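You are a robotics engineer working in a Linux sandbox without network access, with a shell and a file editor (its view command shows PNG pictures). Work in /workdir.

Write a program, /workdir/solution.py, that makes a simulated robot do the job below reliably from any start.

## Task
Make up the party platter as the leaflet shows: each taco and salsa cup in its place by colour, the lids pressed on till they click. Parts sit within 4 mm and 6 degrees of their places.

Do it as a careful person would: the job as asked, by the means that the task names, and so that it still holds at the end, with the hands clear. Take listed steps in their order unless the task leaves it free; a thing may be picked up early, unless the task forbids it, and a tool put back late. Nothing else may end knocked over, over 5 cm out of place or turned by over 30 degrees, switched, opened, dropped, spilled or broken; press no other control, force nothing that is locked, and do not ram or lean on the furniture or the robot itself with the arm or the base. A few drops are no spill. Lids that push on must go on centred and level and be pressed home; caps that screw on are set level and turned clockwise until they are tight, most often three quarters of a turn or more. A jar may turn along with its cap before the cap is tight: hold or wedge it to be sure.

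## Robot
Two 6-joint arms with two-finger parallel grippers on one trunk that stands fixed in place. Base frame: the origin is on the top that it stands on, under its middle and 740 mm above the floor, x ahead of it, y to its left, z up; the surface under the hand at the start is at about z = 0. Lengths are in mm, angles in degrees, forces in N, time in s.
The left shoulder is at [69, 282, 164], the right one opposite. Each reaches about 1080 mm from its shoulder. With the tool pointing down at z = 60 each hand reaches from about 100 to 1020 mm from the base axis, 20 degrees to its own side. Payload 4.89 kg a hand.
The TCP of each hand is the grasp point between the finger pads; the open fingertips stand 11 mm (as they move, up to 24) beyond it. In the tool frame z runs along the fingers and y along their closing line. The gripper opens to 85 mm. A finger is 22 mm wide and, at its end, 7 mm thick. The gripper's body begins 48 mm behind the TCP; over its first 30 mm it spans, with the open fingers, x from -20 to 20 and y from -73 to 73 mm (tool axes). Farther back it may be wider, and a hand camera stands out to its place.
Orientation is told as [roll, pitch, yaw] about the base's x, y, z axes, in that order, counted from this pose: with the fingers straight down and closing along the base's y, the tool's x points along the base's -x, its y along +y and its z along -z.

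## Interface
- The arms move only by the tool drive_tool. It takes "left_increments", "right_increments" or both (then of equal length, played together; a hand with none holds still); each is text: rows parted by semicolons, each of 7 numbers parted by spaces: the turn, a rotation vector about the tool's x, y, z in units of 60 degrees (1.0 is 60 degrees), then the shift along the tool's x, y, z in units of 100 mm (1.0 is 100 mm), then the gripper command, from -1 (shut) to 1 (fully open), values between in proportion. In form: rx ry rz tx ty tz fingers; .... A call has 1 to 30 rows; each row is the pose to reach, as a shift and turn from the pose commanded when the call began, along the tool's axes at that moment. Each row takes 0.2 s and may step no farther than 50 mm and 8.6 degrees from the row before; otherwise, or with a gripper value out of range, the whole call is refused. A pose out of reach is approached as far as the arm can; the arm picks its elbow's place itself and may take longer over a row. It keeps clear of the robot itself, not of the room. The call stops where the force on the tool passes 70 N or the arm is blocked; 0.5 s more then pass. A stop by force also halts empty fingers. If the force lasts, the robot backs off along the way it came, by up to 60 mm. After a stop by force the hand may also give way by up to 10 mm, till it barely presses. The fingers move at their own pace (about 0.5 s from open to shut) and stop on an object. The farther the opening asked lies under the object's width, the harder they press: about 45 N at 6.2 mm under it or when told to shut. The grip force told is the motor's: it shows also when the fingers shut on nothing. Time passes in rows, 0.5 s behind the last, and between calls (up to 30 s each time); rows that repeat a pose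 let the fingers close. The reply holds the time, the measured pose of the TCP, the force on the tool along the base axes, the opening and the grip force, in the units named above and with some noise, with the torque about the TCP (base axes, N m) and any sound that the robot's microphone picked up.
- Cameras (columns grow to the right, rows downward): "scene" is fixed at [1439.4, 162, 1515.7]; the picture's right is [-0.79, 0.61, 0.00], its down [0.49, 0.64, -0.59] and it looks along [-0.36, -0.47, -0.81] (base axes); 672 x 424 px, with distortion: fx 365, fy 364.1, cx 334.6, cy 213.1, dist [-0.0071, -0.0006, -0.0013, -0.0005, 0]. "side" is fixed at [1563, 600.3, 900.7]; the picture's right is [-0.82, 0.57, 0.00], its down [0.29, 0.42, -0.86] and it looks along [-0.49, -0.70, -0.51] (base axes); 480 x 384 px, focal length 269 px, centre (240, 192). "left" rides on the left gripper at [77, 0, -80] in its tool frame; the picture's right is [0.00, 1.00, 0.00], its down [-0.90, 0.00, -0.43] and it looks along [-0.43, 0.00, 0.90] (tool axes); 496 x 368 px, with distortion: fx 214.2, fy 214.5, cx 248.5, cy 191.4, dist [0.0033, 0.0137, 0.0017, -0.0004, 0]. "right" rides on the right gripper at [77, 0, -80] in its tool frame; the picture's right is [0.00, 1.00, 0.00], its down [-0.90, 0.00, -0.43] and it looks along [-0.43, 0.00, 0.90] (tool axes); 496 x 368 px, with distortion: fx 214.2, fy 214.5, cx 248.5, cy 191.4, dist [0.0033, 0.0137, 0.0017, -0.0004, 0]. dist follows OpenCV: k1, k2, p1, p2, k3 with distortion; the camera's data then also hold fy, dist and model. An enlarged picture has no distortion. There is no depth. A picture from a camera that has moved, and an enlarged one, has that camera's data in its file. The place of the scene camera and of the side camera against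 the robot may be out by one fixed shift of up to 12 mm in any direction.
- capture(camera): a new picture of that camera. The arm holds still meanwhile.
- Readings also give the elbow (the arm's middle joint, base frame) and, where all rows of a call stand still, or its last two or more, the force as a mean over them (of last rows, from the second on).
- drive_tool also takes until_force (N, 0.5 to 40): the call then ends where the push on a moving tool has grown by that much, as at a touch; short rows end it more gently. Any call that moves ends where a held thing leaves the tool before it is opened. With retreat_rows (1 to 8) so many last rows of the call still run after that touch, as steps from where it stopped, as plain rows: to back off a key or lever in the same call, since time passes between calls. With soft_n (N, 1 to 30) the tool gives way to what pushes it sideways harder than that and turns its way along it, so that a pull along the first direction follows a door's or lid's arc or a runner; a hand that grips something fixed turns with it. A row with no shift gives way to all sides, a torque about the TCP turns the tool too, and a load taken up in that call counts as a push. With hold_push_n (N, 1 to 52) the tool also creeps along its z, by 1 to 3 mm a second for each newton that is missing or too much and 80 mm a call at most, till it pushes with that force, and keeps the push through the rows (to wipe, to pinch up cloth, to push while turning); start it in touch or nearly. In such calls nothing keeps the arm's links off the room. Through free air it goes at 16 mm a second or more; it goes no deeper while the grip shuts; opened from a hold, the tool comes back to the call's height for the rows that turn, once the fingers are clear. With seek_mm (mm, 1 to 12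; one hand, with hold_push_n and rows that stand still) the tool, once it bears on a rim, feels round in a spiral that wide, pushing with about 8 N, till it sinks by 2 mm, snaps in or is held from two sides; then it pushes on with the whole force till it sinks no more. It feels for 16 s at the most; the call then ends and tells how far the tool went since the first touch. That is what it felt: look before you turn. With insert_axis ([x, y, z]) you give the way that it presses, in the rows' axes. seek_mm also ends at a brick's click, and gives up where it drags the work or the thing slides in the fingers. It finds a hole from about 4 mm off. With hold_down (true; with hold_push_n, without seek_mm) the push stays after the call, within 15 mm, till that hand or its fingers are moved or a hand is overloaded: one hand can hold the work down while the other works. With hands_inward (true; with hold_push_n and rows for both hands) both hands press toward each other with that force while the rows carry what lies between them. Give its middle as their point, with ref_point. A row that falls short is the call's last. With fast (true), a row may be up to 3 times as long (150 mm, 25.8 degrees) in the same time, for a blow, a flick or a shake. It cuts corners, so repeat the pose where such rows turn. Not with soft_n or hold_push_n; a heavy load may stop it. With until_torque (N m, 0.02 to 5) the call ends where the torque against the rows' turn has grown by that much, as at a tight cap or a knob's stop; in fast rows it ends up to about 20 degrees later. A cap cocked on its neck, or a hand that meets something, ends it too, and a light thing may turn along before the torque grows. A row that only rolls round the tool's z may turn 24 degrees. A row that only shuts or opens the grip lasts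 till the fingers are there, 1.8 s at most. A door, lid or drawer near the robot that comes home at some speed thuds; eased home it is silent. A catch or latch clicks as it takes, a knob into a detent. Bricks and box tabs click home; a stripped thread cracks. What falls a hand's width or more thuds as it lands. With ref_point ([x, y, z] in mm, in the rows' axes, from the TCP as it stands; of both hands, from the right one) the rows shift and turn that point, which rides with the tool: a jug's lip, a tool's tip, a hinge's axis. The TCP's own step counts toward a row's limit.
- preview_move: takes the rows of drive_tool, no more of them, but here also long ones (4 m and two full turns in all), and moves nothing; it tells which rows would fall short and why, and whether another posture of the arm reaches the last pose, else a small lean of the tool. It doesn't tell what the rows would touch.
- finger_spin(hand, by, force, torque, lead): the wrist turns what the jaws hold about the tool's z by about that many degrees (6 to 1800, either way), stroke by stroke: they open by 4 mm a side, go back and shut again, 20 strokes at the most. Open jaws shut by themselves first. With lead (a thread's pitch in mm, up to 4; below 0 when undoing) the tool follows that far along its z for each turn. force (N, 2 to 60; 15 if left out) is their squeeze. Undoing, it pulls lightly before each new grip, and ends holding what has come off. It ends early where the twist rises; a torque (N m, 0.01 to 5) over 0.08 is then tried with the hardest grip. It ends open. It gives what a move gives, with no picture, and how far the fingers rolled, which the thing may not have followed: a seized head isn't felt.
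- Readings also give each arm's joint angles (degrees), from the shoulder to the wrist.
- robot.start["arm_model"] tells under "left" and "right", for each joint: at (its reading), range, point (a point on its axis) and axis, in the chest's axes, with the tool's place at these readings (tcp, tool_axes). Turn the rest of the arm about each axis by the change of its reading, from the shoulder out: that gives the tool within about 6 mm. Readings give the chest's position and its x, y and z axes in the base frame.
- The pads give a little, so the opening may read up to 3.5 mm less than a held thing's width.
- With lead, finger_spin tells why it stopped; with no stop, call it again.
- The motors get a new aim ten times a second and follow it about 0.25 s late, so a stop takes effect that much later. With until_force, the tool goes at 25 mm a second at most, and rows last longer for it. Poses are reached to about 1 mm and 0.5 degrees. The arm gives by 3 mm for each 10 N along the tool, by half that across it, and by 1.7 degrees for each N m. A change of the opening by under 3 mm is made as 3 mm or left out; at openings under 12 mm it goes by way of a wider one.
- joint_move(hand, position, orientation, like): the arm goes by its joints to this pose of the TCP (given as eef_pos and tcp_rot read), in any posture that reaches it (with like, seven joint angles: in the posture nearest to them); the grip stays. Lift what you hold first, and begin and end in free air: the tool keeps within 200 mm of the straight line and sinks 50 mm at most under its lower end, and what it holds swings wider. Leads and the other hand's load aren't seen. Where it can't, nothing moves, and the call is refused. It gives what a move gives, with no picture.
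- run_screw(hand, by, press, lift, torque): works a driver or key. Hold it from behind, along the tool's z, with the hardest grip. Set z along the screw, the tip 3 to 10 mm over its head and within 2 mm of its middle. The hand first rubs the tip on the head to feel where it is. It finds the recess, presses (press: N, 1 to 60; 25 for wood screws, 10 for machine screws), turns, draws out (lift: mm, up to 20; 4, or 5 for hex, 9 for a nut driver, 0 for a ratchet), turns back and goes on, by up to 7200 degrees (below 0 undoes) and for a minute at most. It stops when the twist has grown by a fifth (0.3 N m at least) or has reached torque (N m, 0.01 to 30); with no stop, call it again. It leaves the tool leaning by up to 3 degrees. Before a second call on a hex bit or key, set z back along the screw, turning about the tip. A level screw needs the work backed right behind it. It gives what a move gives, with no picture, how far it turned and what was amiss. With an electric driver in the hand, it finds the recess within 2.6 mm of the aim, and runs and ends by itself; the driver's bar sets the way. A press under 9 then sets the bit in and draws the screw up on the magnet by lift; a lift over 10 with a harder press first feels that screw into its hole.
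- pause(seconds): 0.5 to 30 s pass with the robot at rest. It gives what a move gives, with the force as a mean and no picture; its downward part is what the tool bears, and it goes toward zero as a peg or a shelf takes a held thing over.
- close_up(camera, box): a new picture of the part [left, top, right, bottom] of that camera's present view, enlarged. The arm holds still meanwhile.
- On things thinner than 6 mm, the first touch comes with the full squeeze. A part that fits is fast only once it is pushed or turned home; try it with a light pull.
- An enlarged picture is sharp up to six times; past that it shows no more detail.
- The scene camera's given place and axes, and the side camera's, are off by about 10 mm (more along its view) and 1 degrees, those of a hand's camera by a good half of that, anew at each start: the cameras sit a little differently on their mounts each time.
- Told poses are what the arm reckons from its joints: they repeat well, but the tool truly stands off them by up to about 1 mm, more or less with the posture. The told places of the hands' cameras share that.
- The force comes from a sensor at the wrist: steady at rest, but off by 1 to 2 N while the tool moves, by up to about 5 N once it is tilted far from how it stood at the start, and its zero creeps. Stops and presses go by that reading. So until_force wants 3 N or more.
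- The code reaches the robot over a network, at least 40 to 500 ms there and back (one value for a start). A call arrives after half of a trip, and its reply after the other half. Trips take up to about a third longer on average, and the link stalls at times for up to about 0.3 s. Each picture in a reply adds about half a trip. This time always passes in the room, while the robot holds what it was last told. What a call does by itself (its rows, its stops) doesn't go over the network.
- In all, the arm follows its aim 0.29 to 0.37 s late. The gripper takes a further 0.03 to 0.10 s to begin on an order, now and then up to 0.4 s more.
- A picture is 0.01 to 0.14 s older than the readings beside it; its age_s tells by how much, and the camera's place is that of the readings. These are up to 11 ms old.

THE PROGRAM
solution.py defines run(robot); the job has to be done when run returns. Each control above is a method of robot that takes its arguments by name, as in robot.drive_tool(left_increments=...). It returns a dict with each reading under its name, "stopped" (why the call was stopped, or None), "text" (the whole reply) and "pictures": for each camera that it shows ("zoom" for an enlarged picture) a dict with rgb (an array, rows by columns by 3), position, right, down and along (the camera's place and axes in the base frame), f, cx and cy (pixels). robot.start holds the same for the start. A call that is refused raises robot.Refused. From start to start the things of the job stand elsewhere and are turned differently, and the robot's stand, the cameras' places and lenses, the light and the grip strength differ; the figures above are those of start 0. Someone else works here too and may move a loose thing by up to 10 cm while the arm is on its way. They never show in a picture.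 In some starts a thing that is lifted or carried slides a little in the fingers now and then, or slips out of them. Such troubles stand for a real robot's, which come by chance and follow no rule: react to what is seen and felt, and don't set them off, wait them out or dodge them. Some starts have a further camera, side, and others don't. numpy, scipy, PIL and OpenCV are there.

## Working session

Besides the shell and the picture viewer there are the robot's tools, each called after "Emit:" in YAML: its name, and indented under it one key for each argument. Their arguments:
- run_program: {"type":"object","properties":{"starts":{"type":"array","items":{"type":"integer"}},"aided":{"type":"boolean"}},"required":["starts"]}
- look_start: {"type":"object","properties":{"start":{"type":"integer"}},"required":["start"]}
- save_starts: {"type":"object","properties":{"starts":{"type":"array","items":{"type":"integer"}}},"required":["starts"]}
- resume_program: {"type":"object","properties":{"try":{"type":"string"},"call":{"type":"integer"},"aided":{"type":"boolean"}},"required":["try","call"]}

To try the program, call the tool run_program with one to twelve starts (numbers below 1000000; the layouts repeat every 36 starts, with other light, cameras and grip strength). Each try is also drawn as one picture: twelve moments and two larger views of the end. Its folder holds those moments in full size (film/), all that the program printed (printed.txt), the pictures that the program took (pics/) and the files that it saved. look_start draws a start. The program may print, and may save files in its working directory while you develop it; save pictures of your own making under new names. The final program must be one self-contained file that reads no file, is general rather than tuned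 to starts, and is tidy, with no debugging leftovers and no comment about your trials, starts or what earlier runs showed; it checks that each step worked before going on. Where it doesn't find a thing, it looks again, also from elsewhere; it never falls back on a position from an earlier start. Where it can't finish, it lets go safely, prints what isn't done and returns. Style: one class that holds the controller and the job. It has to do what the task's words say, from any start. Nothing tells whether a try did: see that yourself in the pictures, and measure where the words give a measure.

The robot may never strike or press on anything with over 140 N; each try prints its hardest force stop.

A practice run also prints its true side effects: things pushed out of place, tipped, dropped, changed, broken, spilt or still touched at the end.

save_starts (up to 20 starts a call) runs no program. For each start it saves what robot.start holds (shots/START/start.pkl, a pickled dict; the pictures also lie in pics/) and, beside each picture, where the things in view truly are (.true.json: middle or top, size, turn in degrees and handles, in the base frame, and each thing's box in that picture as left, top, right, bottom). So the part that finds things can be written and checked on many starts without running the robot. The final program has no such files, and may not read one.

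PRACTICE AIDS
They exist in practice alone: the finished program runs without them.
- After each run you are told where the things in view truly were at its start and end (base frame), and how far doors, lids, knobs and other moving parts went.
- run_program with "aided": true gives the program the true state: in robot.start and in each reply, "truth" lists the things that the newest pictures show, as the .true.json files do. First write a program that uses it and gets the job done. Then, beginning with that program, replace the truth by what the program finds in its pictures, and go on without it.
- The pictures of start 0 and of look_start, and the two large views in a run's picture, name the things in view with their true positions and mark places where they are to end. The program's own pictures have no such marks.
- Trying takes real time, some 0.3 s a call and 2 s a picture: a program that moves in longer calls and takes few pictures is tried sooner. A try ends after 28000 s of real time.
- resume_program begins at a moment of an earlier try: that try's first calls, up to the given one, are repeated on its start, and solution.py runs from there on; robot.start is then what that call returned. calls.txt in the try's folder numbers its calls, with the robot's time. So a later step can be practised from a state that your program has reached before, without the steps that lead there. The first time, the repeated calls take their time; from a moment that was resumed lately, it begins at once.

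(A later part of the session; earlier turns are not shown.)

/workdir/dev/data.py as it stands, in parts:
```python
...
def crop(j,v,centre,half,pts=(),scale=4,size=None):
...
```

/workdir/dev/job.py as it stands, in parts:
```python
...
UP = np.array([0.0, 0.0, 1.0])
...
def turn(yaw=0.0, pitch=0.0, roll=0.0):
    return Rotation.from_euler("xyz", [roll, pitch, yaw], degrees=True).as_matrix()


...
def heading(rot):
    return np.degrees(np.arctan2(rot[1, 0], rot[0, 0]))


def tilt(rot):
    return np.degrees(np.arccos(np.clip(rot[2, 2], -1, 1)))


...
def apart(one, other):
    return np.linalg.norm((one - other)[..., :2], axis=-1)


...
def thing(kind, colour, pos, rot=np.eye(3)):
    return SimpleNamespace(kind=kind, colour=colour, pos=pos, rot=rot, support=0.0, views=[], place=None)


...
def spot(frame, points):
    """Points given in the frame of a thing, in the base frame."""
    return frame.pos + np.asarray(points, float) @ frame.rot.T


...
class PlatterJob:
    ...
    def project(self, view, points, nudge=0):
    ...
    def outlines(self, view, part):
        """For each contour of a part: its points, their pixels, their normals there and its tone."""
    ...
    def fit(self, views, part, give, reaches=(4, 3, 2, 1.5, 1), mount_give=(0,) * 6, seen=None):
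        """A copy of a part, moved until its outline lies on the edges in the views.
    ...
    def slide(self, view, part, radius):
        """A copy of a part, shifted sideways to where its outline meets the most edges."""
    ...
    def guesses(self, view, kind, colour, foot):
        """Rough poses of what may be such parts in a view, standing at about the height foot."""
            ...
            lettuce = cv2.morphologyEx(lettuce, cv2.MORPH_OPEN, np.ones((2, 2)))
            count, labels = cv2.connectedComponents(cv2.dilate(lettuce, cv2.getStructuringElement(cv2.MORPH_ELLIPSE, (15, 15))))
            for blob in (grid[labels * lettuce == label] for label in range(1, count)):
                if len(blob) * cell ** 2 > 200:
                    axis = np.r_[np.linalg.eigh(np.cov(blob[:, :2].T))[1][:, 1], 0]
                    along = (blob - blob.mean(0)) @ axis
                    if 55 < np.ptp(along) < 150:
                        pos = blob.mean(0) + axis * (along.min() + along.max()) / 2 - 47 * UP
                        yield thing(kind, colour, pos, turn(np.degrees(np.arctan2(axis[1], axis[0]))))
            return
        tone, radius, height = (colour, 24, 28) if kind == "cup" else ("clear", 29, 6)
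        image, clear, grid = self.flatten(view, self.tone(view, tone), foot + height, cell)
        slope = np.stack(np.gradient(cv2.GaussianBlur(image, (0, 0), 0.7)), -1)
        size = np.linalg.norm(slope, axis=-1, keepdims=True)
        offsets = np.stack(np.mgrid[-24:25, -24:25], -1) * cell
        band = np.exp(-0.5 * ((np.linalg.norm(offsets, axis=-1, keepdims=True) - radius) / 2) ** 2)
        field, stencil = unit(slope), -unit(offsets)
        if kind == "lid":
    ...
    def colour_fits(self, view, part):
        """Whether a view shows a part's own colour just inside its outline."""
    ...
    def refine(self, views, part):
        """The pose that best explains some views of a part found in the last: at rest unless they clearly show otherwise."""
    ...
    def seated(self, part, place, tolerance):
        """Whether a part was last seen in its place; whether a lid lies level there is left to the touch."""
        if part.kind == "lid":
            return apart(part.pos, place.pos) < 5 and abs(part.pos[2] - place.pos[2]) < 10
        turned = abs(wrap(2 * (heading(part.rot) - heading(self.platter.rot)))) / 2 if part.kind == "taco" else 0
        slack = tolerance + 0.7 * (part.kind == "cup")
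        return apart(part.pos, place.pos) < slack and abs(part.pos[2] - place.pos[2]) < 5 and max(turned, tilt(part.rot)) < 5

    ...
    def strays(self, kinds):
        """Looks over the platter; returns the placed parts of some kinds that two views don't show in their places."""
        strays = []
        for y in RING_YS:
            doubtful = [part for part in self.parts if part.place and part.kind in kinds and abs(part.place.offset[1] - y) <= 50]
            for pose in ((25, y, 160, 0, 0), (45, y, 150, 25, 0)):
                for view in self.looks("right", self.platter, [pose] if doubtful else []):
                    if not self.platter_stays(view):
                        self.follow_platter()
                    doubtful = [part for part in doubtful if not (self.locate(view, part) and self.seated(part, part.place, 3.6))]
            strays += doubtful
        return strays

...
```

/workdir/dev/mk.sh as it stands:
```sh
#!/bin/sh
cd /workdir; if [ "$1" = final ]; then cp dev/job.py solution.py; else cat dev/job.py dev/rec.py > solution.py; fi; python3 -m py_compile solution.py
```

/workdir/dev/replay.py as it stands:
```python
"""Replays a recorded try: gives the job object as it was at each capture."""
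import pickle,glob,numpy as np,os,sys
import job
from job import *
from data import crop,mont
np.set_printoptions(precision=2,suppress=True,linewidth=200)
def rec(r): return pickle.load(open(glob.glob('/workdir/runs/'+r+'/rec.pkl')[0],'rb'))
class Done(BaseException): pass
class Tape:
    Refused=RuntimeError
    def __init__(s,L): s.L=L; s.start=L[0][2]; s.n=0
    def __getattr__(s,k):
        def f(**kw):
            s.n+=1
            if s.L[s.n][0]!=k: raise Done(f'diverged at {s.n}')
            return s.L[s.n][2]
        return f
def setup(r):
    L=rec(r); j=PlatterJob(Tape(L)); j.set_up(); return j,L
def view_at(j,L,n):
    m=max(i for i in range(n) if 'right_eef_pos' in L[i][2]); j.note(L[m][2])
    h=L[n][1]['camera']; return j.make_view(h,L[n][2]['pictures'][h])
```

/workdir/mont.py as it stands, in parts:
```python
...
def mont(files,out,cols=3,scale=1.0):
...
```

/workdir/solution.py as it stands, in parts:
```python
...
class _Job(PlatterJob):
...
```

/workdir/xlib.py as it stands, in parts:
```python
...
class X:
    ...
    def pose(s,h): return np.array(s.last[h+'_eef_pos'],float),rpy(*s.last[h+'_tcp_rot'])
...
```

Emit:
run_program:
  starts: [54,3,15,19,22,7]
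  aided: true

```text
start 54: the program ran to its end; ended at 499 s after 305 calls; force stops 0; side effects: none; picture: runs/019_start54/film.png
truly, at the start (base frame, mm): party platter middle [485.0, -152.0, 37.0], turned 86.0 degrees; yellow taco middle [287.0, -448.0, 41.0], turned 166.0 degrees; purple taco middle [539.0, 150.0, 43.0], turned 176.0 degrees; red taco middle [419.0, 158.0, 43.0], turned 176.0 degrees; yellow taco middle [500.0, -459.0, 43.0], turned 176.0 degrees; purple taco middle [441.0, -455.0, 43.0], turned 176.0 degrees; red taco middle [479.0, 154.0, 43.0], turned 176.0 degrees; red salsa cup middle [596.0, -517.0, 29.0], turned -109.0 degrees; green salsa cup middle [668.0, -327.0, 29.0], turned 54.0 degrees; white salsa cup middle [629.0, -407.0, 29.0], turned 86.0 degrees; cup lid middle [655.0, -2.0, 18.0], turned 86.0 degrees; cup lid middle [660.0, 82.0, 18.0], turned 86.0 degrees; cup lid middle [636.0, 207.0, 18.0], turned 164.0 degrees; taco rail middle [479.0, 154.0, 34.0], turned 176.0 degrees; taco rail middle [441.0, -455.0, 34.0], turned 176.0 degrees; platter leaflet middle [259.0, -138.0, 145.0], turned 86.0 degrees
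truly, at the end (base frame, mm): party platter middle [485.0, -152.0, 37.0], turned 86.0 degrees; yellow taco middle [444.0, -120.0, 50.0], turned 86.0 degrees; purple taco middle [447.0, -60.0, 50.0], turned 87.0 degrees; red taco middle [451.0, 0.0, 50.0], turned 86.0 degrees; yellow taco middle [432.0, -299.0, 50.0], turned 86.0 degrees; purple taco middle [436.0, -240.0, 50.0], turned 87.0 degrees; red taco middle [440.0, -180.0, 50.0], turned 86.0 degrees; red salsa cup middle [543.0, -257.0, 36.0], turned -131.0 degrees; green salsa cup middle [550.0, -156.0, 36.0], turned 51.0 degrees; white salsa cup middle [556.0, -57.0, 36.0], turned 64.0 degrees; cup lid middle [543.0, -257.0, 53.0], turned 82.0 degrees; cup lid middle [550.0, -156.0, 53.0], turned 82.0 degrees; cup lid middle [556.0, -57.0, 53.0], turned -158.0 degrees; taco rail middle [441.0, -455.0, 34.0], turned 176.0 degrees; green prep board middle [425.0, -148.0, 6.0], turned 86.0 degrees; loose red shirt middle [378.0, 397.0, 44.0], its own corners (two of the hem, then the upper outer ends) [[473.0, 407.0, 5.0], [368.0, 378.0, 2.0], [458.0, 527.0, 12.0], [448.0, 338.0, 1.0]], the middle of its top edge [267.0, 430.0, 5.0], 12% lying open
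39 survey 1 missing [[], [], []]
137 grip right yaw 105 lean 30 cost 159 w 50.4 f 18.0 [-15.3   0.   38.4]
182 grip right yaw -30 lean -15 cost 23 w 51.2 f 17.6 [ 8.3  0.  41.9]
The platter is made up.
t 499.1 calls 305

start 3: the program ran to its end; ended at 548 s after 313 calls; force stops 0; side effects: none; picture: runs/019_start3/film.png
truly, at the start (base frame, mm): party platter middle [500.0, -70.0, 37.0], turned 90.0 degrees; yellow taco middle [344.0, -364.0, 41.0], turned -13.0 degrees; purple taco middle [535.0, 235.0, 43.0], turned 180.0 degrees; red taco middle [415.0, 235.0, 43.0], turned 180.0 degrees; yellow taco middle [535.0, -375.0, 43.0], turned 180.0 degrees; purple taco middle [475.0, -375.0, 43.0], turned 180.0 degrees; red taco middle [475.0, 235.0, 43.0], turned 180.0 degrees; red salsa cup middle [613.0, -396.0, 29.0], turned 77.0 degrees; green salsa cup middle [657.0, -192.0, 29.0], turned 177.0 degrees; white salsa cup middle [703.0, -331.0, 29.0], turned 180.0 degrees; cup lid middle [668.0, 32.0, 18.0], turned -172.0 degrees; cup lid middle [680.0, 144.0, 18.0], turned 34.0 degrees; cup lid middle [672.0, 313.0, 18.0], turned 108.0 degrees; green prep board middle [440.0, -70.0, 6.0], turned 90.0 degrees; taco rail middle [475.0, 235.0, 34.0], turned 180.0 degrees; platter leaflet middle [273.0, -70.0, 145.0], turned 90.0 degrees
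truly, at the end (base frame, mm): party platter middle [500.0, -70.0, 37.0], turned 90.0 degrees; yellow taco middle [457.0, -40.0, 50.0], turned 89.0 degrees; purple taco middle [457.0, 20.0, 50.0], turned 90.0 degrees; red taco middle [457.0, 81.0, 50.0], turned 90.0 degrees; yellow taco middle [456.0, -220.0, 50.0], turned 90.0 degrees; purple taco middle [457.0, -160.0, 50.0], turned 90.0 degrees; red taco middle [457.0, -99.0, 50.0], turned 90.0 degrees; red salsa cup middle [565.0, -169.0, 36.0], turned 78.0 degrees; green salsa cup middle [565.0, -70.0, 36.0], turned 176.0 degrees; white salsa cup middle [565.0, 30.0, 36.0], turned 180.0 degrees; cup lid middle [565.0, -169.0, 53.0], turned -172.0 degrees; cup lid middle [565.0, -70.0, 53.0], turned 79.0 degrees; cup lid middle [565.0, 30.0, 53.0], turned 153.0 degrees; taco rail middle [475.0, -375.0, 34.0], turned 180.0 degrees; loose red shirt middle [378.0, 497.0, 44.0], its own corners (two of the hem, then the upper outer ends) [[473.0, 506.0, 5.0], [368.0, 478.0, 2.0], [459.0, 626.0, 12.0], [448.0, 437.0, 1.0]], the middle of its top edge [267.0, 530.0, 5.0], 12% lying open; green prep board middle [440.0, -70.0, 6.0], turned 90.0 degrees
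39 survey 1 missing [[], [], []]
80   platter False [0.3 0.4 0. ] s0.14
219   locate lid None True [154 279  12] d70.5 s0.71 T0 err[ 0.5 -3.1  0.7] T0/0
222   locate lid None True [142 308  12] d30.6 s0.63 T0 err[0.1 0.2 0.5] T0/0
The platter is made up.
t 547.6 calls 313

start 15: the program ran to its end; ended at 537 s after 297 calls; force stops 0; side effects: none; picture: runs/019_start15/film.png
truly, at the start (base frame, mm): party platter middle [500.0, -70.0, 37.0], turned 90.0 degrees; yellow taco middle [358.0, -457.0, 41.0], turned -106.0 degrees; purple taco middle [535.0, 235.0, 43.0], turned -180.0 degrees; red taco middle [415.0, 235.0, 43.0], turned -180.0 degrees; yellow taco middle [535.0, -375.0, 43.0], turned -180.0 degrees; purple taco middle [475.0, -375.0, 43.0], turned -180.0 degrees; red taco middle [475.0, 235.0, 43.0], turned -180.0 degrees; red salsa cup middle [685.0, -410.0, 29.0], turned 133.0 degrees; green salsa cup middle [660.0, -230.0, 29.0], turned 90.0 degrees; white salsa cup middle [690.0, -312.0, 29.0], turned 41.0 degrees; cup lid middle [683.0, 73.0, 18.0], turned 163.0 degrees; cup lid middle [660.0, 175.0, 18.0], turned 90.0 degrees; cup lid middle [643.0, 323.0, 17.0], turned -41.0 degrees; taco rail middle [475.0, 235.0, 34.0], turned -180.0 degrees; green prep board middle [440.0, -70.0, 6.0], turned 90.0 degrees; platter leaflet middle [273.0, -70.0, 145.0], turned 90.0 degrees
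truly, at the end (base frame, mm): party platter middle [500.0, -70.0, 37.0], turned 90.0 degrees; yellow taco middle [456.0, -40.0, 50.0], turned 90.0 degrees; purple taco middle [457.0, 20.0, 50.0], turned 90.0 degrees; red taco middle [457.0, 79.0, 50.0], turned 90.0 degrees; yellow taco middle [458.0, -220.0, 50.0], turned 90.0 degrees; purple taco middle [457.0, -160.0, 50.0], turned 90.0 degrees; red taco middle [458.0, -100.0, 50.0], turned 90.0 degrees; red salsa cup middle [566.0, -170.0, 36.0], turned 134.0 degrees; green salsa cup middle [565.0, -70.0, 36.0], turned 91.0 degrees; white salsa cup middle [565.0, 30.0, 36.0], turned 40.0 degrees; cup lid middle [566.0, -170.0, 53.0], turned 164.0 degrees; cup lid middle [565.0, -70.0, 53.0], turned 90.0 degrees; cup lid middle [565.0, 30.0, 53.0], turned -28.0 degrees; taco rail middle [475.0, -375.0, 34.0], turned -180.0 degrees; loose red shirt middle [378.0, 497.0, 44.0], its own corners (two of the hem, then the upper outer ends) [[473.0, 507.0, 5.0], [368.0, 478.0, 2.0], [458.0, 627.0, 12.0], [448.0, 438.0, 1.0]], the middle of its top edge [267.0, 530.0, 5.0], 12% lying open; green prep board middle [440.0, -70.0, 6.0], turned 90.0 degrees
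39 survey 1 missing [[], [], []]
254 grip left yaw -58 lean 0 cost 79 w 57.6 f 17.8 [ 0.   0.  21.7]
The platter is made up.
t 536.9 calls 297

start 19: the program ran to its end; ended at 538 s after 277 calls; force stops 0; side effects: none; picture: runs/019_start19/film.png
truly, at the start (base frame, mm): party platter middle [499.0, -63.0, 37.0], turned 89.0 degrees; yellow taco middle [407.0, -366.0, 43.0], turned 179.0 degrees; purple taco middle [541.0, 241.0, 43.0], turned 179.0 degrees; red taco middle [422.0, 267.0, 43.0], turned 179.0 degrees; yellow taco middle [527.0, -368.0, 43.0], turned 179.0 degrees; purple taco middle [467.0, -367.0, 43.0], turned 179.0 degrees; red taco middle [481.0, 243.0, 43.0], turned 179.0 degrees; red salsa cup middle [614.0, -442.0, 29.0], turned -130.0 degrees; green salsa cup middle [655.0, -226.0, 29.0], turned 89.0 degrees; white salsa cup middle [684.0, -303.0, 29.0], turned -162.0 degrees; cup lid middle [662.0, 94.0, 18.0], turned 89.0 degrees; cup lid middle [646.0, 192.0, 18.0], turned -72.0 degrees; cup lid middle [631.0, 342.0, 13.0], turned -119.0 degrees; taco rail middle [481.0, 243.0, 34.0], turned 179.0 degrees; green prep board middle [439.0, -61.0, 6.0], turned 89.0 degrees; platter leaflet middle [272.0, -58.0, 145.0], turned 89.0 degrees
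truly, at the end (base frame, mm): party platter middle [499.0, -63.0, 37.0], turned 89.0 degrees; yellow taco middle [453.0, -212.0, 50.0], turned 88.0 degrees; purple taco middle [458.0, 28.0, 50.0], turned 89.0 degrees; red taco middle [459.0, 88.0, 50.0], turned 89.0 degrees; yellow taco middle [456.0, -33.0, 50.0], turned 88.0 degrees; purple taco middle [453.0, -151.0, 50.0], turned 89.0 degrees; red taco middle [455.0, -93.0, 50.0], turned 89.0 degrees; red salsa cup middle [562.0, -164.0, 36.0], turned -131.0 degrees; green salsa cup middle [564.0, -64.0, 36.0], turned 88.0 degrees; white salsa cup middle [566.0, 36.0, 36.0], turned -164.0 degrees; cup lid middle [562.0, -164.0, 53.0], turned 87.0 degrees; cup lid middle [564.0, -64.0, 53.0], turned -73.0 degrees; cup lid middle [566.0, 36.0, 53.0], turned -121.0 degrees; taco rail middle [467.0, -367.0, 34.0], turned 179.0 degrees; loose red shirt middle [378.0, 497.0, 44.0], its own corners (two of the hem, then the upper outer ends) [[473.0, 507.0, 5.0], [368.0, 478.0, 2.0], [458.0, 627.0, 12.0], [448.0, 438.0, 1.0]], the middle of its top edge [267.0, 530.0, 5.0], 12% lying open; green prep board middle [439.0, -61.0, 6.0], turned 89.0 degrees
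39 survey 1 missing [[], [], []]
The platter is made up.
t 538.1 calls 277

start 22: the program ran to its end; ended at 556 s after 313 calls; force stops 0; side effects: none; picture: runs/019_start22/film.png
truly, at the start (base frame, mm): party platter middle [502.0, -75.0, 37.0], turned 89.0 degrees; yellow taco middle [352.0, -363.0, 41.0], turned -174.0 degrees; purple taco middle [543.0, 230.0, 43.0], turned 179.0 degrees; red taco middle [423.0, 232.0, 43.0], turned 179.0 degrees; yellow taco middle [530.0, -380.0, 43.0], turned 179.0 degrees; purple taco middle [470.0, -379.0, 43.0], turned 179.0 degrees; red taco middle [483.0, 231.0, 43.0], turned 179.0 degrees; red salsa cup middle [605.0, -409.0, 29.0], turned 1.0 degrees; green salsa cup middle [703.0, -244.0, 29.0], turned 4.0 degrees; white salsa cup middle [701.0, -329.0, 29.0], turned -83.0 degrees; cup lid middle [684.0, 76.0, 18.0], turned 13.0 degrees; cup lid middle [645.0, 187.0, 18.0], turned 159.0 degrees; cup lid middle [662.0, 315.0, 17.0], turned -160.0 degrees; taco rail middle [483.0, 231.0, 34.0], turned 179.0 degrees; taco rail middle [470.0, -379.0, 34.0], turned 179.0 degrees; green prep board middle [442.0, -73.0, 6.0], turned 89.0 degrees
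truly, at the end (base frame, mm): party platter middle [502.0, -75.0, 37.0], turned 89.0 degrees; yellow taco middle [454.0, -223.0, 50.0], turned 89.0 degrees; purple taco middle [461.0, 16.0, 50.0], turned 89.0 degrees; red taco middle [462.0, 77.0, 50.0], turned 89.0 degrees; yellow taco middle [459.0, -43.0, 50.0], turned 89.0 degrees; purple taco middle [455.0, -163.0, 50.0], turned 89.0 degrees; red taco middle [458.0, -104.0, 50.0], turned 88.0 degrees; red salsa cup middle [563.0, -175.0, 36.0], turned 0.0 degrees; green salsa cup middle [567.0, -76.0, 36.0], turned 3.0 degrees; white salsa cup middle [568.0, 25.0, 36.0], turned -84.0 degrees; cup lid middle [563.0, -175.0, 53.0], turned 12.0 degrees; cup lid middle [567.0, -76.0, 53.0], turned 158.0 degrees; cup lid middle [568.0, 25.0, 53.0], turned -146.0 degrees; taco rail middle [470.0, -379.0, 34.0], turned 179.0 degrees; loose red shirt middle [378.0, 497.0, 44.0], its own corners (two of the hem, then the upper outer ends) [[473.0, 506.0, 5.0], [368.0, 478.0, 2.0], [459.0, 626.0, 12.0], [448.0, 437.0, 1.0]], the middle of its top edge [267.0, 530.0, 5.0], 12% lying open; green prep board middle [442.0, -73.0, 6.0], turned 89.0 degrees
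41 survey 1 missing [[], [], []]
117 seated False [-2.3 -1.6 -0. ] taco
147 seated False [-2.2 -0.2 -0.1] taco
217   locate lid None True [156  90  12] d69.1 s0.72 T0 err[-0.9  2.   0.4] T0/0
271 grip left yaw -57 lean 0 cost 103 w 57.8 f 20.8 [-0.4 -0.  22.1]
The platter is made up.
t 555.7 calls 313

start 7: the program ran to its end; ended at 556 s after 315 calls; force stops 0; side effects: none; picture: runs/019_start7/film.png
truly, at the start (base frame, mm): party platter middle [500.0, -70.0, 37.0], turned 90.0 degrees; yellow taco middle [341.0, -395.0, 41.0], turned -16.0 degrees; purple taco middle [535.0, 235.0, 43.0], turned -180.0 degrees; red taco middle [415.0, 235.0, 43.0], turned -180.0 degrees; yellow taco middle [535.0, -375.0, 43.0], turned -180.0 degrees; purple taco middle [475.0, -375.0, 43.0], turned -180.0 degrees; red taco middle [475.0, 235.0, 43.0], turned -180.0 degrees; red salsa cup middle [619.0, -404.0, 29.0], turned -85.0 degrees; green salsa cup middle [705.0, -219.0, 29.0], turned -124.0 degrees; white salsa cup middle [620.0, -315.0, 29.0], turned 66.0 degrees; cup lid middle [660.0, 90.0, 18.0], turned 90.0 degrees; cup lid middle [660.0, 175.0, 18.0], turned 90.0 degrees; cup lid middle [512.0, 397.0, 6.0], turned 168.0 degrees; taco rail middle [475.0, 235.0, 34.0], turned -180.0 degrees; green prep board middle [440.0, -70.0, 6.0], turned 90.0 degrees; platter leaflet middle [273.0, -70.0, 145.0], turned 90.0 degrees
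truly, at the end (base frame, mm): party platter middle [500.0, -70.0, 37.0], turned 90.0 degrees; yellow taco middle [456.0, -39.0, 50.0], turned 90.0 degrees; purple taco middle [456.0, 20.0, 50.0], turned 90.0 degrees; red taco middle [457.0, 81.0, 50.0], turned 90.0 degrees; yellow taco middle [457.0, -221.0, 50.0], turned 90.0 degrees; purple taco middle [456.0, -159.0, 50.0], turned 90.0 degrees; red taco middle [456.0, -99.0, 50.0], turned 90.0 degrees; red salsa cup middle [565.0, -170.0, 36.0], turned -85.0 degrees; green salsa cup middle [565.0, -70.0, 36.0], turned -124.0 degrees; white salsa cup middle [565.0, 31.0, 36.0], turned 66.0 degrees; cup lid middle [565.0, -170.0, 53.0], turned 90.0 degrees; cup lid middle [565.0, -70.0, 53.0], turned 90.0 degrees; cup lid middle [565.0, 31.0, 53.0], turned -147.0 degrees; taco rail middle [475.0, -375.0, 34.0], turned -180.0 degrees; loose red shirt middle [378.0, 497.0, 44.0], its own corners (two of the hem, then the upper outer ends) [[473.0, 507.0, 5.0], [368.0, 478.0, 2.0], [458.0, 627.0, 12.0], [448.0, 438.0, 1.0]], the middle of its top edge [267.0, 530.0, 5.0], 12% lying open; green prep board middle [440.0, -70.0, 6.0], turned 90.0 degrees
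39 survey 1 missing [[], [], []]
Moving the purple taco: it slipped out of the fingers
112   locate taco purple True [ 34 304  14] d20.9 s0.65 T0 err[-0.6 -0.9 -0. ] T0/0 y-0
190   locate taco purple False [-43 -91  21] d0.0 s0.62 T0 err[-14.7  -1.7  -0.2] T0/0 y-0
192   locate taco purple True [-29 -89  21] d14.7 s0.47 T0 err[-0.1 -0.2 -0.2] T0/0 y-0
192 seated False [14.5  0.6 -0.2] taco
The platter is made up.
t 556.2 calls 315
```

```bash
cd /workdir
cd dev; cat > moves.py <<'E'
"""Lists when each job thing's true place changed while it wasn't in the fingers (aided runs)."""
from replay import *
for r in sys.argv[1:]:
    L=rec(r); last={}; print(r); pose=None
    for n,(k,kw,o) in enumerate(L):
        if 'right_eef_pos' in o: pose=o
        if k!='capture': continue
        cur=[t for t in o.get('truth',[]) if t['name'].endswith('taco')]
        for t in cur:
            if 'purple' in t['name']: print(n,t['centre'],t['yaw'],t.get('tilt',''),'|',pose['right_eef_pos'],pose['right_grip_width']) if abs(t['centre'][1]+160)<30 and 60<n<200 else None
E
python3 moves.py 019_start7 | awk '{k=$2$3$4; if(k!=p) print; p=k}'; sed -n '/^10[0-9] /p;/^11[0-9] /p' ../runs/019_start7/log.txt; echo; grep -E "taco|held|platter|seated|down" ../runs/019_start22/log.txt | sed -n '7,16p;44,62p' | cut -c1-110
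```

```text
64 [457.0, -161.0, 111.0] 90.0 0 | [457.0, -160.3, 148.9] 37.8
69 [457.0, -160.0, 50.0] 90.0 0 | [456.4, -160.2, 149.7] 51.9
137 [471.0, -159.0, 50.0] 90.0 0 | [456.9, 79.8, 149.0] 37.8
100   locate taco yellow True [-44  31  21] d2.1 s0.80 T0 err[-0.8  0.   0.1] T0/0 y-0
100 seated True [-1.5  0.8  0.1]
102   locate taco purple True [ 35 305  14] d0.4 s0.62 T0 err[-0.2 -0.1 -0.5] T0/0 y0
104   locate taco purple True [ 35 304  14] d0.5 s0.65 T0 err[-0.1 -0.6 -0.2] T0/0 y-0
107   locate taco purple True [ 35 304  14] d0.2 s0.58 T0 err[-0.1 -0.8 -0.1] T0/0 y-0
108 grip right yaw 90 lean 0 cost -8 w 37.8 f 13.6 [ 0.4  0.  67.2]
112   locate taco purple True [ 34 304  14] d20.9 s0.65 T0 err[-0.6 -0.9 -0. ] T0/0 y-0
112 seated False [ 77.7 213.9  -7. ]
114   locate taco purple True [ 34 304  14] d0.2 s0.68 T0 err[-0.6 -0.7 -0.3] T0/0 y-0
116   locate taco purple True [ 34 304  14] d0.1 s0.68 T0 err[-0.7 -0.7 -0.3] T0/0 y-0
119   locate taco purple True [ 34 304  14] d0.3 s0.58 T0 err[-0.8 -1.  -0.2] T0/0 y-0

43   locate taco yellow True [-142 -293   12] d0.1 s0.73 T0 err[ 0.3  0.8 -0. ] T0/0 y0
45   locate taco yellow True [-142 -293   12] d0.4 s0.70 T0 err[0.3 0.3 0.5] T0/0 y0
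48   locate taco yellow True [-142 -293   12] d0.2 s0.71 T0 err[0.4 0.2 0.4] T0/0 y0
51   held [0.6 0.6 1.7] err[ 0.1  0.7 -0.7] T0/1 y-0
51   platter True [ 0.6 -0.   0. ] s0.34
53   down right [ -43 -150   21] True dz -1.3 True
56   locate taco yellow True [ -44 -150   21] d0.6 s0.83 T0 err[-0.2  1.6  0.2] T0/0 y-0
56 seated True [-1.1  0.4  0.2]
58   locate taco purple True [ -24 -305   14] d0.3 s0.74 T0 err[-0.1  1.4 -0.5] T0/0 y-0
60   locate taco purple True [ -24 -306   13] d0.3 s0.77 T0 err[ 0.   1.1 -0.7] T0/0 y-0
114   down right [-43  90  21] True dz -2.4 True
117   locate taco purple True [-45  88  21] d3.1 s0.66 T0 err[-0.8  1.5 -0. ] T0/0 y-1
117 seated False [-2.3 -1.6 -0. ]
119   locate taco purple True [-45  88  21] d0.0 s0.64 T0 err[-0.8  1.5 -0. ] T0/0 y-1
121   locate taco purple True [-45  88  21] d0.0 s0.59 T0 err[-0.8  1.4  0. ] T0/0 y-1
124   locate taco purple True [-45  88  21] d0.2 s0.50 T0 err[-0.8  1.3 -0.1] T0/0 y-1
127   held [-0.6  0.1  1. ] err[-0.5  1.1 -0.7] T0/0 y-1
127   platter True [-0.9  0.5  0. ] s0.18
129   down right [-43  90  21] True dz -1.2 True
132   locate taco purple True [-44  89  21] d0.7 s0.67 T0 err[-1.2  1.4 -0.1] T0/0 y-1
132 seated True [-0.6 -0.7 -0.1]
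134   locate taco red True [-85 304  14] d0.4 s0.62 T0 err[ 0.4  1.1 -0.1] T0/0 y-1
136   locate taco red True [-86 304  14] d0.5 s0.83 T0 err[-0.1  1.2 -0.2] T0/0 y-0
139   locate taco red True [-85 304  14] d0.2 s0.73 T0 err[-0.   1.3 -0.4] T0/0 y-0
142   held [-0.6  0.   1.7] err[ 0.9  1.  -1.8] T0/1 y-0
142   platter True [-0.7  0.5  0. ] s0.25
144   down right [-43 150  21] True dz -2.2 True
147   locate taco red True [-45 150  21] d2.2 s0.81 T0 err[-1.4  0.9 -0.1] T0/0 y-1
147 seated False [-2.2 -0.2 -0.1]
```

```bash
cd /workdir/dev; python3 moves.py 019_start7 | head -20; python3 - <<'E'
from replay import *
L=rec('019_start7')
for n in range(84,138):
    k,kw,o=L[n]
    if k=='drive_tool': print(n,o['t'],o['right_eef_pos'],o['right_tcp_rot'],o['right_grip_width'],o['right_ft_force'],o['stopped'],o.get('heard'))
E
```

```text
019_start7
64 [457.0, -161.0, 111.0] 90.0 0 | [457.0, -160.3, 148.9] 37.8
69 [457.0, -160.0, 50.0] 90.0 0 | [456.4, -160.2, 149.7] 51.9
71 [457.0, -160.0, 50.0] 90.0 0 | [475.1, 235.0, 165.9] 51.9
73 [457.0, -160.0, 50.0] 90.0 0 | [475.3, 235.3, 107.7] 51.9
76 [457.0, -160.0, 50.0] 90.0 0 | [475.0, 234.5, 80.4] 51.9
79 [457.0, -160.0, 50.0] 90.0 0 | [456.1, -100.4, 149.8] 37.8
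84 [457.0, -160.0, 50.0] 90.0 0 | [455.3, -99.9, 150.2] 51.9
86 [457.0, -160.0, 50.0] 90.0 0 | [341.0, -395.1, 163.8] 51.9
88 [457.0, -160.0, 50.0] 90.0 0 | [340.8, -394.0, 107.5] 51.9
91 [457.0, -160.0, 50.0] 90.0 0 | [340.4, -394.3, 78.6] 51.9
95 [457.0, -160.0, 50.0] 90.0 0 | [456.5, -39.5, 150.0] 37.4
100 [457.0, -160.0, 50.0] 90.0 0 | [455.4, -41.7, 149.9] 51.9
102 [457.0, -160.0, 50.0] 90.0 0 | [534.1, 235.3, 163.5] 51.9
104 [457.0, -160.0, 50.0] 90.0 0 | [536.0, 236.0, 108.7] 51.9
107 [457.0, -160.0, 50.0] 90.0 0 | [534.8, 234.3, 80.6] 51.9
112 [457.0, -160.0, 50.0] 90.0 0 | [527.3, 214.6, 149.9] 52.3
114 [457.0, -160.0, 50.0] 90.0 0 | [534.6, 234.9, 165.2] 52.3
116 [457.0, -160.0, 50.0] 90.0 0 | [534.6, 234.7, 108.9] 52.3
119 [457.0, -160.0, 50.0] 90.0 0 | [534.9, 234.8, 80.3] 52.3
85 178.9 [341.0, -395.1, 163.8] [-0.2, 0.0, -105.5] 51.9 [1.0, 0.5, 0.2] None None
87 181.1 [340.8, -394.0, 107.5] [0.2, -0.2, -106.0] 51.9 [0.7, 0.1, 0.0] None None
89 182.8 [340.9, -394.0, 106.9] [0.1, 0.2, -106.0] 51.9 [0.9, 0.2, 0.6] None None
90 185.0 [340.4, -394.3, 78.6] [0.1, 0.2, -106.0] 51.9 [0.5, 0.1, 0.4] None None
92 188.0 [340.4, -394.3, 79.1] [0.0, 0.2, -106.0] 37.8 [0.4, 0.9, 3.8] None None
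93 193.2 [454.8, -39.9, 148.3] [-0.4, 0.0, 0.3] 37.4 [0.7, 0.3, -0.6] None None
94 194.3 [456.5, -39.5, 150.0] [0.4, 0.2, -0.3] 37.4 [0.7, -0.2, -0.5] None None
96 196.6 [456.2, -40.5, 107.2] [0.1, -0.3, -0.3] 37.4 [0.6, 0.0, -0.3] None None
97 199.2 [455.6, -41.5, 90.2] [-0.2, 0.0, 0.0] 37.4 [0.8, 0.4, 0.6] stopped in row 8 (right hand): the force on the tool changed by as much as was asked; the commanded pose now lies on the row's line, as far along as the tool got None
98 201.0 [455.5, -41.6, 90.2] [-0.2, 0.0, 0.0] 51.9 [0.7, 0.3, 0.4] None None
99 202.5 [455.4, -41.7, 149.9] [-0.2, 0.0, 0.0] 51.9 [0.4, 0.0, -0.3] None None
101 206.8 [534.1, 235.3, 163.5] [0.0, -0.1, 90.0] 51.9 [0.9, -0.5, 0.3] None None
103 209.2 [536.0, 236.0, 108.7] [0.2, 0.3, 89.9] 51.9 [0.8, -0.1, 0.6] None None
105 211.0 [535.2, 235.2, 108.1] [-0.1, -0.1, 89.9] 51.9 [0.9, 0.3, 0.3] None None
106 213.2 [534.8, 234.3, 80.6] [-0.1, -0.1, 89.9] 51.9 [0.5, 0.4, 0.4] None None
108 215.5 [534.8, 234.4, 81.1] [-0.1, -0.2, 89.9] 37.8 [0.1, 0.2, 2.7] None None
109 217.3 [527.2, 214.7, 138.4] [-0.1, -0.1, 81.5] 35.5 [0.8, 0.5, -0.1] stopped in row 5 (right hand): the held thing left the tool; the commanded pose is now the measured one None
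110 219.3 [527.2, 214.5, 138.4] [-0.1, -0.1, 81.5] 52.3 [0.8, 0.4, 0.0] None None
111 220.5 [527.3, 214.6, 149.9] [-0.1, -0.1, 81.5] 52.3 [0.6, 0.0, -0.3] None None
113 222.8 [534.6, 234.9, 165.2] [-0.1, 0.0, 89.7] 52.3 [0.2, 0.0, -0.4] None None
115 225.1 [534.6, 234.7, 108.9] [-0.1, 0.0, 89.7] 52.3 [1.0, 0.2, 0.0] None None
117 226.8 [534.7, 234.6, 108.0] [-0.1, 0.0, 89.7] 52.3 [0.7, 0.2, 0.1] None None
118 229.0 [534.9, 234.8, 80.3] [0.4, -0.3, 89.2] 52.3 [0.5, -0.1, 0.5] None None
120 231.6 [534.8, 234.8, 80.7] [0.4, -0.3, 89.2] 37.8 [0.6, -0.3, 0.4] None None
121 235.8 [458.3, 20.2, 150.7] [-0.3, 0.0, 0.2] 37.4 [0.7, 0.6, -0.9] None None
123 238.2 [456.6, 19.7, 105.9] [0.1, -0.2, -0.2] 37.4 [0.6, -0.2, -0.4] None None
124 240.9 [456.8, 20.0, 87.7] [0.1, -0.2, -0.2] 37.4 [-0.1, 0.1, 1.3] stopped in row 8 (right hand): the force on the tool changed by as much as was asked; the commanded pose now lies on the row's line, as far along as the tool got None
125 242.6 [456.9, 20.0, 87.7] [-0.3, 0.1, -0.2] 51.9 [0.5, 0.1, 0.3] None None
126 244.4 [456.7, 20.3, 150.4] [-0.3, 0.1, -0.2] 51.9 [0.9, 0.0, -0.4] None None
128 248.9 [413.9, 235.0, 165.0] [0.1, -0.1, 90.2] 51.9 [0.7, -0.1, -0.5] None None
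130 251.2 [415.3, 235.2, 108.6] [0.1, -0.1, 90.2] 51.9 [0.8, 0.0, 0.4] None None
132 252.8 [415.2, 235.2, 108.6] [-0.4, 0.2, 89.7] 51.9 [0.6, 0.0, 0.3] None None
133 255.0 [415.6, 234.5, 79.9] [0.1, -0.1, 89.7] 51.9 [0.6, 0.1, 0.3] None None
135 257.3 [415.6, 234.5, 80.3] [0.1, -0.1, 89.7] 37.8 [0.1, -0.4, 1.2] None None
136 261.5 [456.9, 79.8, 149.0] [-0.2, 0.3, 0.2] 37.8 [0.5, 0.4, -0.7] None None
```

```bash
cd /workdir/dev; python3 moves.py 019_start7 | sed -n '21,30p'; cat > t28.py <<'E'
from replay import *
L=rec('019_start7')
for n in range(119,140):
    k,kw,o=L[n]
    print(n,k,[(t['name'][:6],t['centre']) for t in o.get('truth',[]) if t['name'].endswith('taco')] if k=='capture' else '')
E
python3 t28.py
```

```text
122 [457.0, -160.0, 50.0] 90.0 0 | [458.3, 20.2, 150.7] 37.4
127 [457.0, -160.0, 50.0] 90.0 0 | [456.7, 20.3, 150.4] 51.9
129 [457.0, -160.0, 50.0] 90.0 0 | [413.9, 235.0, 165.0] 51.9
131 [457.0, -160.0, 50.0] 90.0 0 | [415.3, 235.2, 108.6] 51.9
134 [457.0, -160.0, 50.0] 90.0 0 | [415.6, 234.5, 79.9] 51.9
137 [471.0, -159.0, 50.0] 90.0 0 | [456.9, 79.8, 149.0] 37.8
142 [471.0, -159.0, 50.0] 90.0 0 | [456.1, 80.0, 149.6] 51.9
145 [471.0, -159.0, 50.0] 90.0 0 | [618.2, -403.9, 139.3] 65.9
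147 [471.0, -159.0, 50.0] 90.0 0 | [618.2, -403.9, 82.7] 65.9
150 [471.0, -159.0, 50.0] 90.0 0 | [618.0, -403.8, 54.1] 65.9
119 capture [('yellow', [456.0, -39.0, 50.0]), ('purple', [535.0, 235.0, 43.0]), ('red ta', [415.0, 235.0, 43.0]), ('yellow', [457.0, -221.0, 50.0]), ('purple', [457.0, -160.0, 50.0]), ('red ta', [456.0, -99.0, 50.0])]
120 drive_tool 
121 drive_tool 
122 capture [('yellow', [456.0, -39.0, 50.0]), ('purple', [458.0, 20.0, 113.0]), ('red ta', [415.0, 235.0, 43.0]), ('yellow', [457.0, -221.0, 50.0]), ('purple', [457.0, -160.0, 50.0]), ('red ta', [456.0, -99.0, 50.0])]
123 drive_tool 
124 drive_tool 
125 drive_tool 
126 drive_tool 
127 capture [('yellow', [456.0, -39.0, 50.0]), ('purple', [456.0, 20.0, 50.0]), ('red ta', [415.0, 235.0, 43.0]), ('yellow', [457.0, -221.0, 50.0]), ('purple', [457.0, -160.0, 50.0]), ('red ta', [456.0, -99.0, 50.0])]
128 drive_tool 
129 capture [('yellow', [456.0, -39.0, 50.0]), ('purple', [456.0, 20.0, 50.0]), ('red ta', [415.0, 235.0, 43.0]), ('yellow', [457.0, -221.0, 50.0]), ('purple', [457.0, -160.0, 50.0]), ('red ta', [456.0, -99.0, 50.0])]
130 drive_tool 
131 capture [('yellow', [456.0, -39.0, 50.0]), ('purple', [456.0, 20.0, 50.0]), ('red ta', [415.0, 235.0, 43.0]), ('yellow', [457.0, -221.0, 50.0]), ('purple', [457.0, -160.0, 50.0]), ('red ta', [456.0, -99.0, 50.0])]
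132 drive_tool 
133 drive_tool 
134 capture [('yellow', [456.0, -39.0, 50.0]), ('purple', [456.0, 20.0, 50.0]), ('red ta', [415.0, 235.0, 43.0]), ('yellow', [457.0, -221.0, 50.0]), ('purple', [457.0, -160.0, 50.0]), ('red ta', [456.0, -99.0, 50.0])]
135 drive_tool 
136 drive_tool 
137 capture [('yellow', [456.0, -39.0, 50.0]), ('purple', [456.0, 20.0, 50.0]), ('red ta', [457.0, 80.0, 111.0]), ('yellow', [457.0, -221.0, 50.0]), ('purple', [471.0, -159.0, 50.0]), ('red ta', [456.0, -99.0, 50.0])]
138 drive_tool 
139 drive_tool 
```

```bash
cd /workdir/dev; cat > t29.py <<'E'
from replay import *
j,L=setup('019_start7'); ims=[]; c=np.array([471,-159,50.])
for n in [n for n in range(186,204) if L[n][0]=='capture']:
    v=view_at(j,L,n); u=j.project(v,c)
    if not(0<u[0]<496 and 0<u[1]<368): continue
    G=[g for g in j.guesses(v,'taco','purple',21) if apart(g.pos,c)<40]+[thing('taco','purple',np.array([457,-160,21.]))]; out=[]; pts=[]
    for g in G:
        p=j.fit([v],j.slide(v,g,12),[10,10,3,1,1,10]); r=j.refine([v],p)
        out.append((g.pos.round(),round(heading(g.rot)),p.pos.round(),round(heading(p.rot)),round(float(p.support),2),bool(j.colour_fits(v,p)),r.pos.round(),round(float(r.support),2),round(tilt(r.rot))))
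    t=j.fit([v],thing('taco','purple',c-29*UP),[1,1,.5,0,0,1]); pts=[(o[1],(0,0,255)) for o in j.outlines(v,t)]
    print(n,v.hand,u.round(),'true %.2f'%t.support,j.colour_fits(v,t),out)
    ims.append(crop(j,v,c,0,pts,2,(400,500)))
mont(ims[:6],'/workdir/v/a.png',3,1)
E
python3 t29.py
```

```text
190 right [268. 121.] true 0.58 True [(array([ 469., -155.,   21.]), 179, array([ 471., -157.,   21.]), 178, 0.22, True, array([ 471., -159.,   21.]), 0.58, 0), (array([ 457., -160.,   21.]), 0, array([ 447., -157.,   21.]), -2, 0.16, True, array([ 448., -157.,   21.]), 0.16, 0)]
192 right [310. 112.] true 0.46 True [(array([ 469., -155.,   21.]), -180, array([ 472., -157.,   21.]), -176, 0.21, False, array([ 471., -159.,   21.]), 0.47, 0), (array([ 457., -160.,   21.]), 0, array([ 451., -159.,   19.]), 0, 0.26, True, array([ 453., -159.,   21.]), 0.24, 0)]
194 right [144. 121.] true 0.52 True [(array([ 469., -152.,   21.]), -179, array([ 470., -159.,   21.]), 179, 0.34, True, array([ 471., -159.,   21.]), 0.53, 0), (array([ 457., -160.,   21.]), 0, array([ 451., -154.,   23.]), 4, 0.18, False, array([ 451., -154.,   21.]), 0.18, 0)]
196 right [ 15. 119.] true 0.13 False [(array([ 457., -160.,   21.]), 0, array([ 461., -147.,   21.]), 2, 0.14, False, array([ 461., -147.,   21.]), 0.14, 0)]
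198 right [255. 176.] true 0.72 True [(array([ 467., -154.,   21.]), 180, array([ 471., -160.,   21.]), 180, 0.5, True, array([ 471., -160.,   21.]), 0.72, 0), (array([ 457., -160.,   21.]), 0, array([ 450., -158.,   21.]), -4, 0.25, True, array([ 450., -159.,   21.]), 0.29, 0)]
200 right [256. 205.] true 0.53 True [(array([ 462., -154.,   21.]), -179, array([ 471., -160.,   21.]), 179, 0.33, True, array([ 471., -160.,   21.]), 0.53, 0), (array([ 457., -160.,   21.]), 0, array([ 448., -158.,   21.]), -6, 0.19, True, array([ 450., -158.,   21.]), 0.22, 0)]
203 right [258. 229.] true 0.51 True [(array([ 459., -155.,   21.]), -180, array([ 453., -155.,   21.]), -177, 0.16, True, array([ 454., -155.,   21.]), 0.15, 0), (array([ 457., -160.,   21.]), 0, array([ 445., -156.,   21.]), -1, 0.13, False, array([ 445., -155.,   22.]), 0.22, 6)]
```

View /workdir/v/a.png

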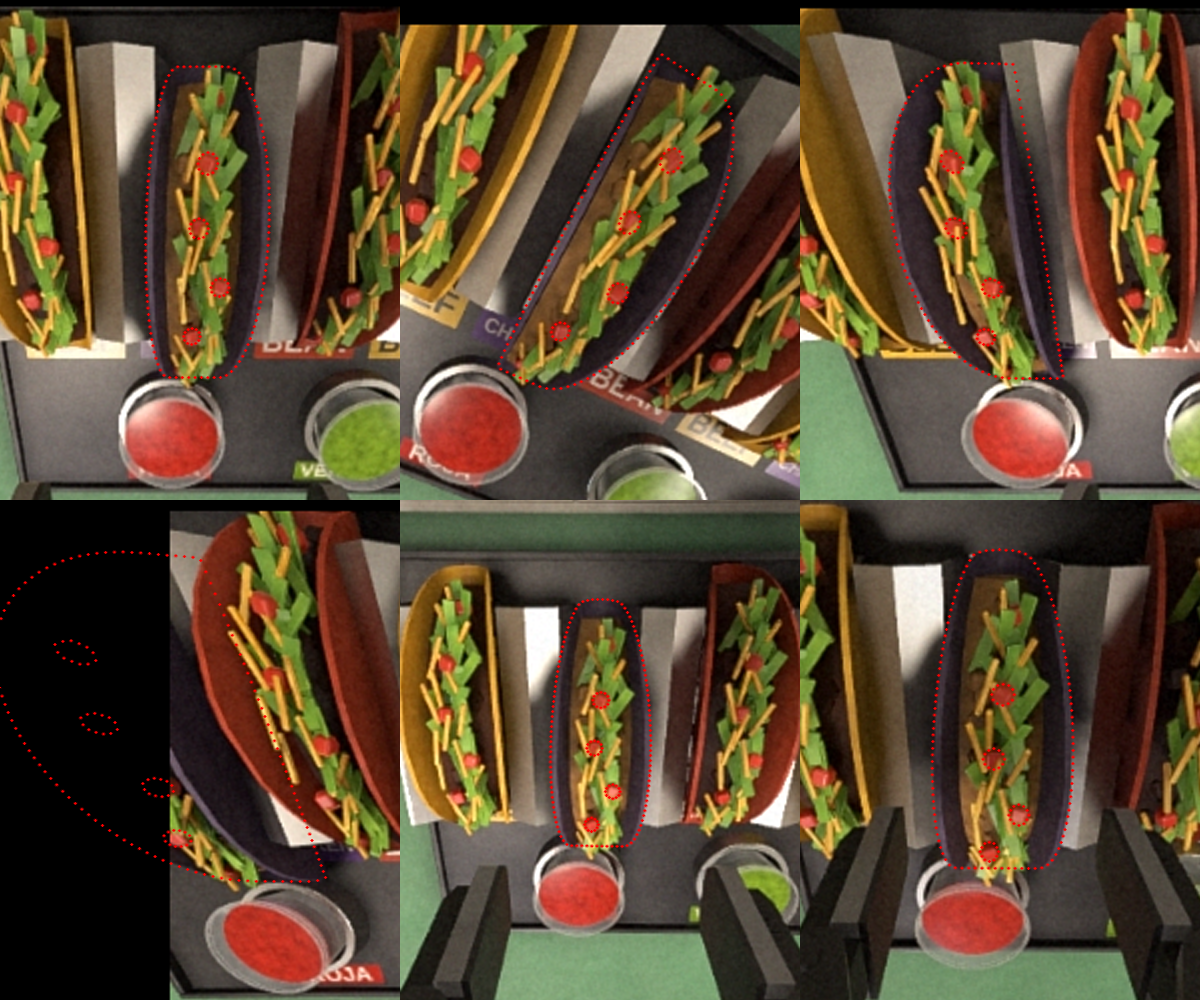

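```bash
cd /workdir/dev; python3 - <<'E'
s=open('job.py').read()
def rep(a,b,n=1):
    global s
    assert s.count(a)==n,(s.count(a),a)
    s=s.replace(a,b)
rep('''                        yield thing(kind, colour, pos, turn(np.degrees(np.arctan2(axis[1], axis[0]))))
''','''                        for flip in (0, 180):
                            yield thing(kind, colour, pos, turn(np.degrees(np.arctan2(axis[1], axis[0])) + flip))
''')
rep("self.seated(part, part.place, 3.6)","self.seated(part, part.place, 3.3)")
open('job.py','w').write(s)
E
cat > shift.py <<'E'
_fill = _Job.fill
def _shifted(s, place):
    k = s.places.index(place) if any(p is place for p in s.places) else -1
    k = [i for i, p in enumerate(s.places) if p is place][0]
    if k in (2, 7, 10) and k not in s.__dict__.setdefault('did', []):
        s.did.append(k)
        wrong = thing('platter', None, s.platter.pos + {2: [22, -30, 0], 7: [-4, 4, 0], 10: [-9, 12, 0]}[k], s.platter.rot @ turn({2: 5, 7: 0, 10: -2}[k]))
        for item in s.places + [p for p in s.parts if p.place]:
            item.pos = spot(wrong, (item.pos - s.platter.pos) @ s.platter.rot)
        for p in s.parts:
            if p.place: p.rot = wrong.rot @ s.platter.rot.T @ p.rot
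        s.platter = wrong; print('SHIFTED', k, s.robot.n)
    _fill(s, place)
_Job.fill = _shifted
E
sed -i '/k = s.places.index/d' shift.py; sh mk.sh; cat shift.py >> ../solution.py
```

```text
(no output)
```

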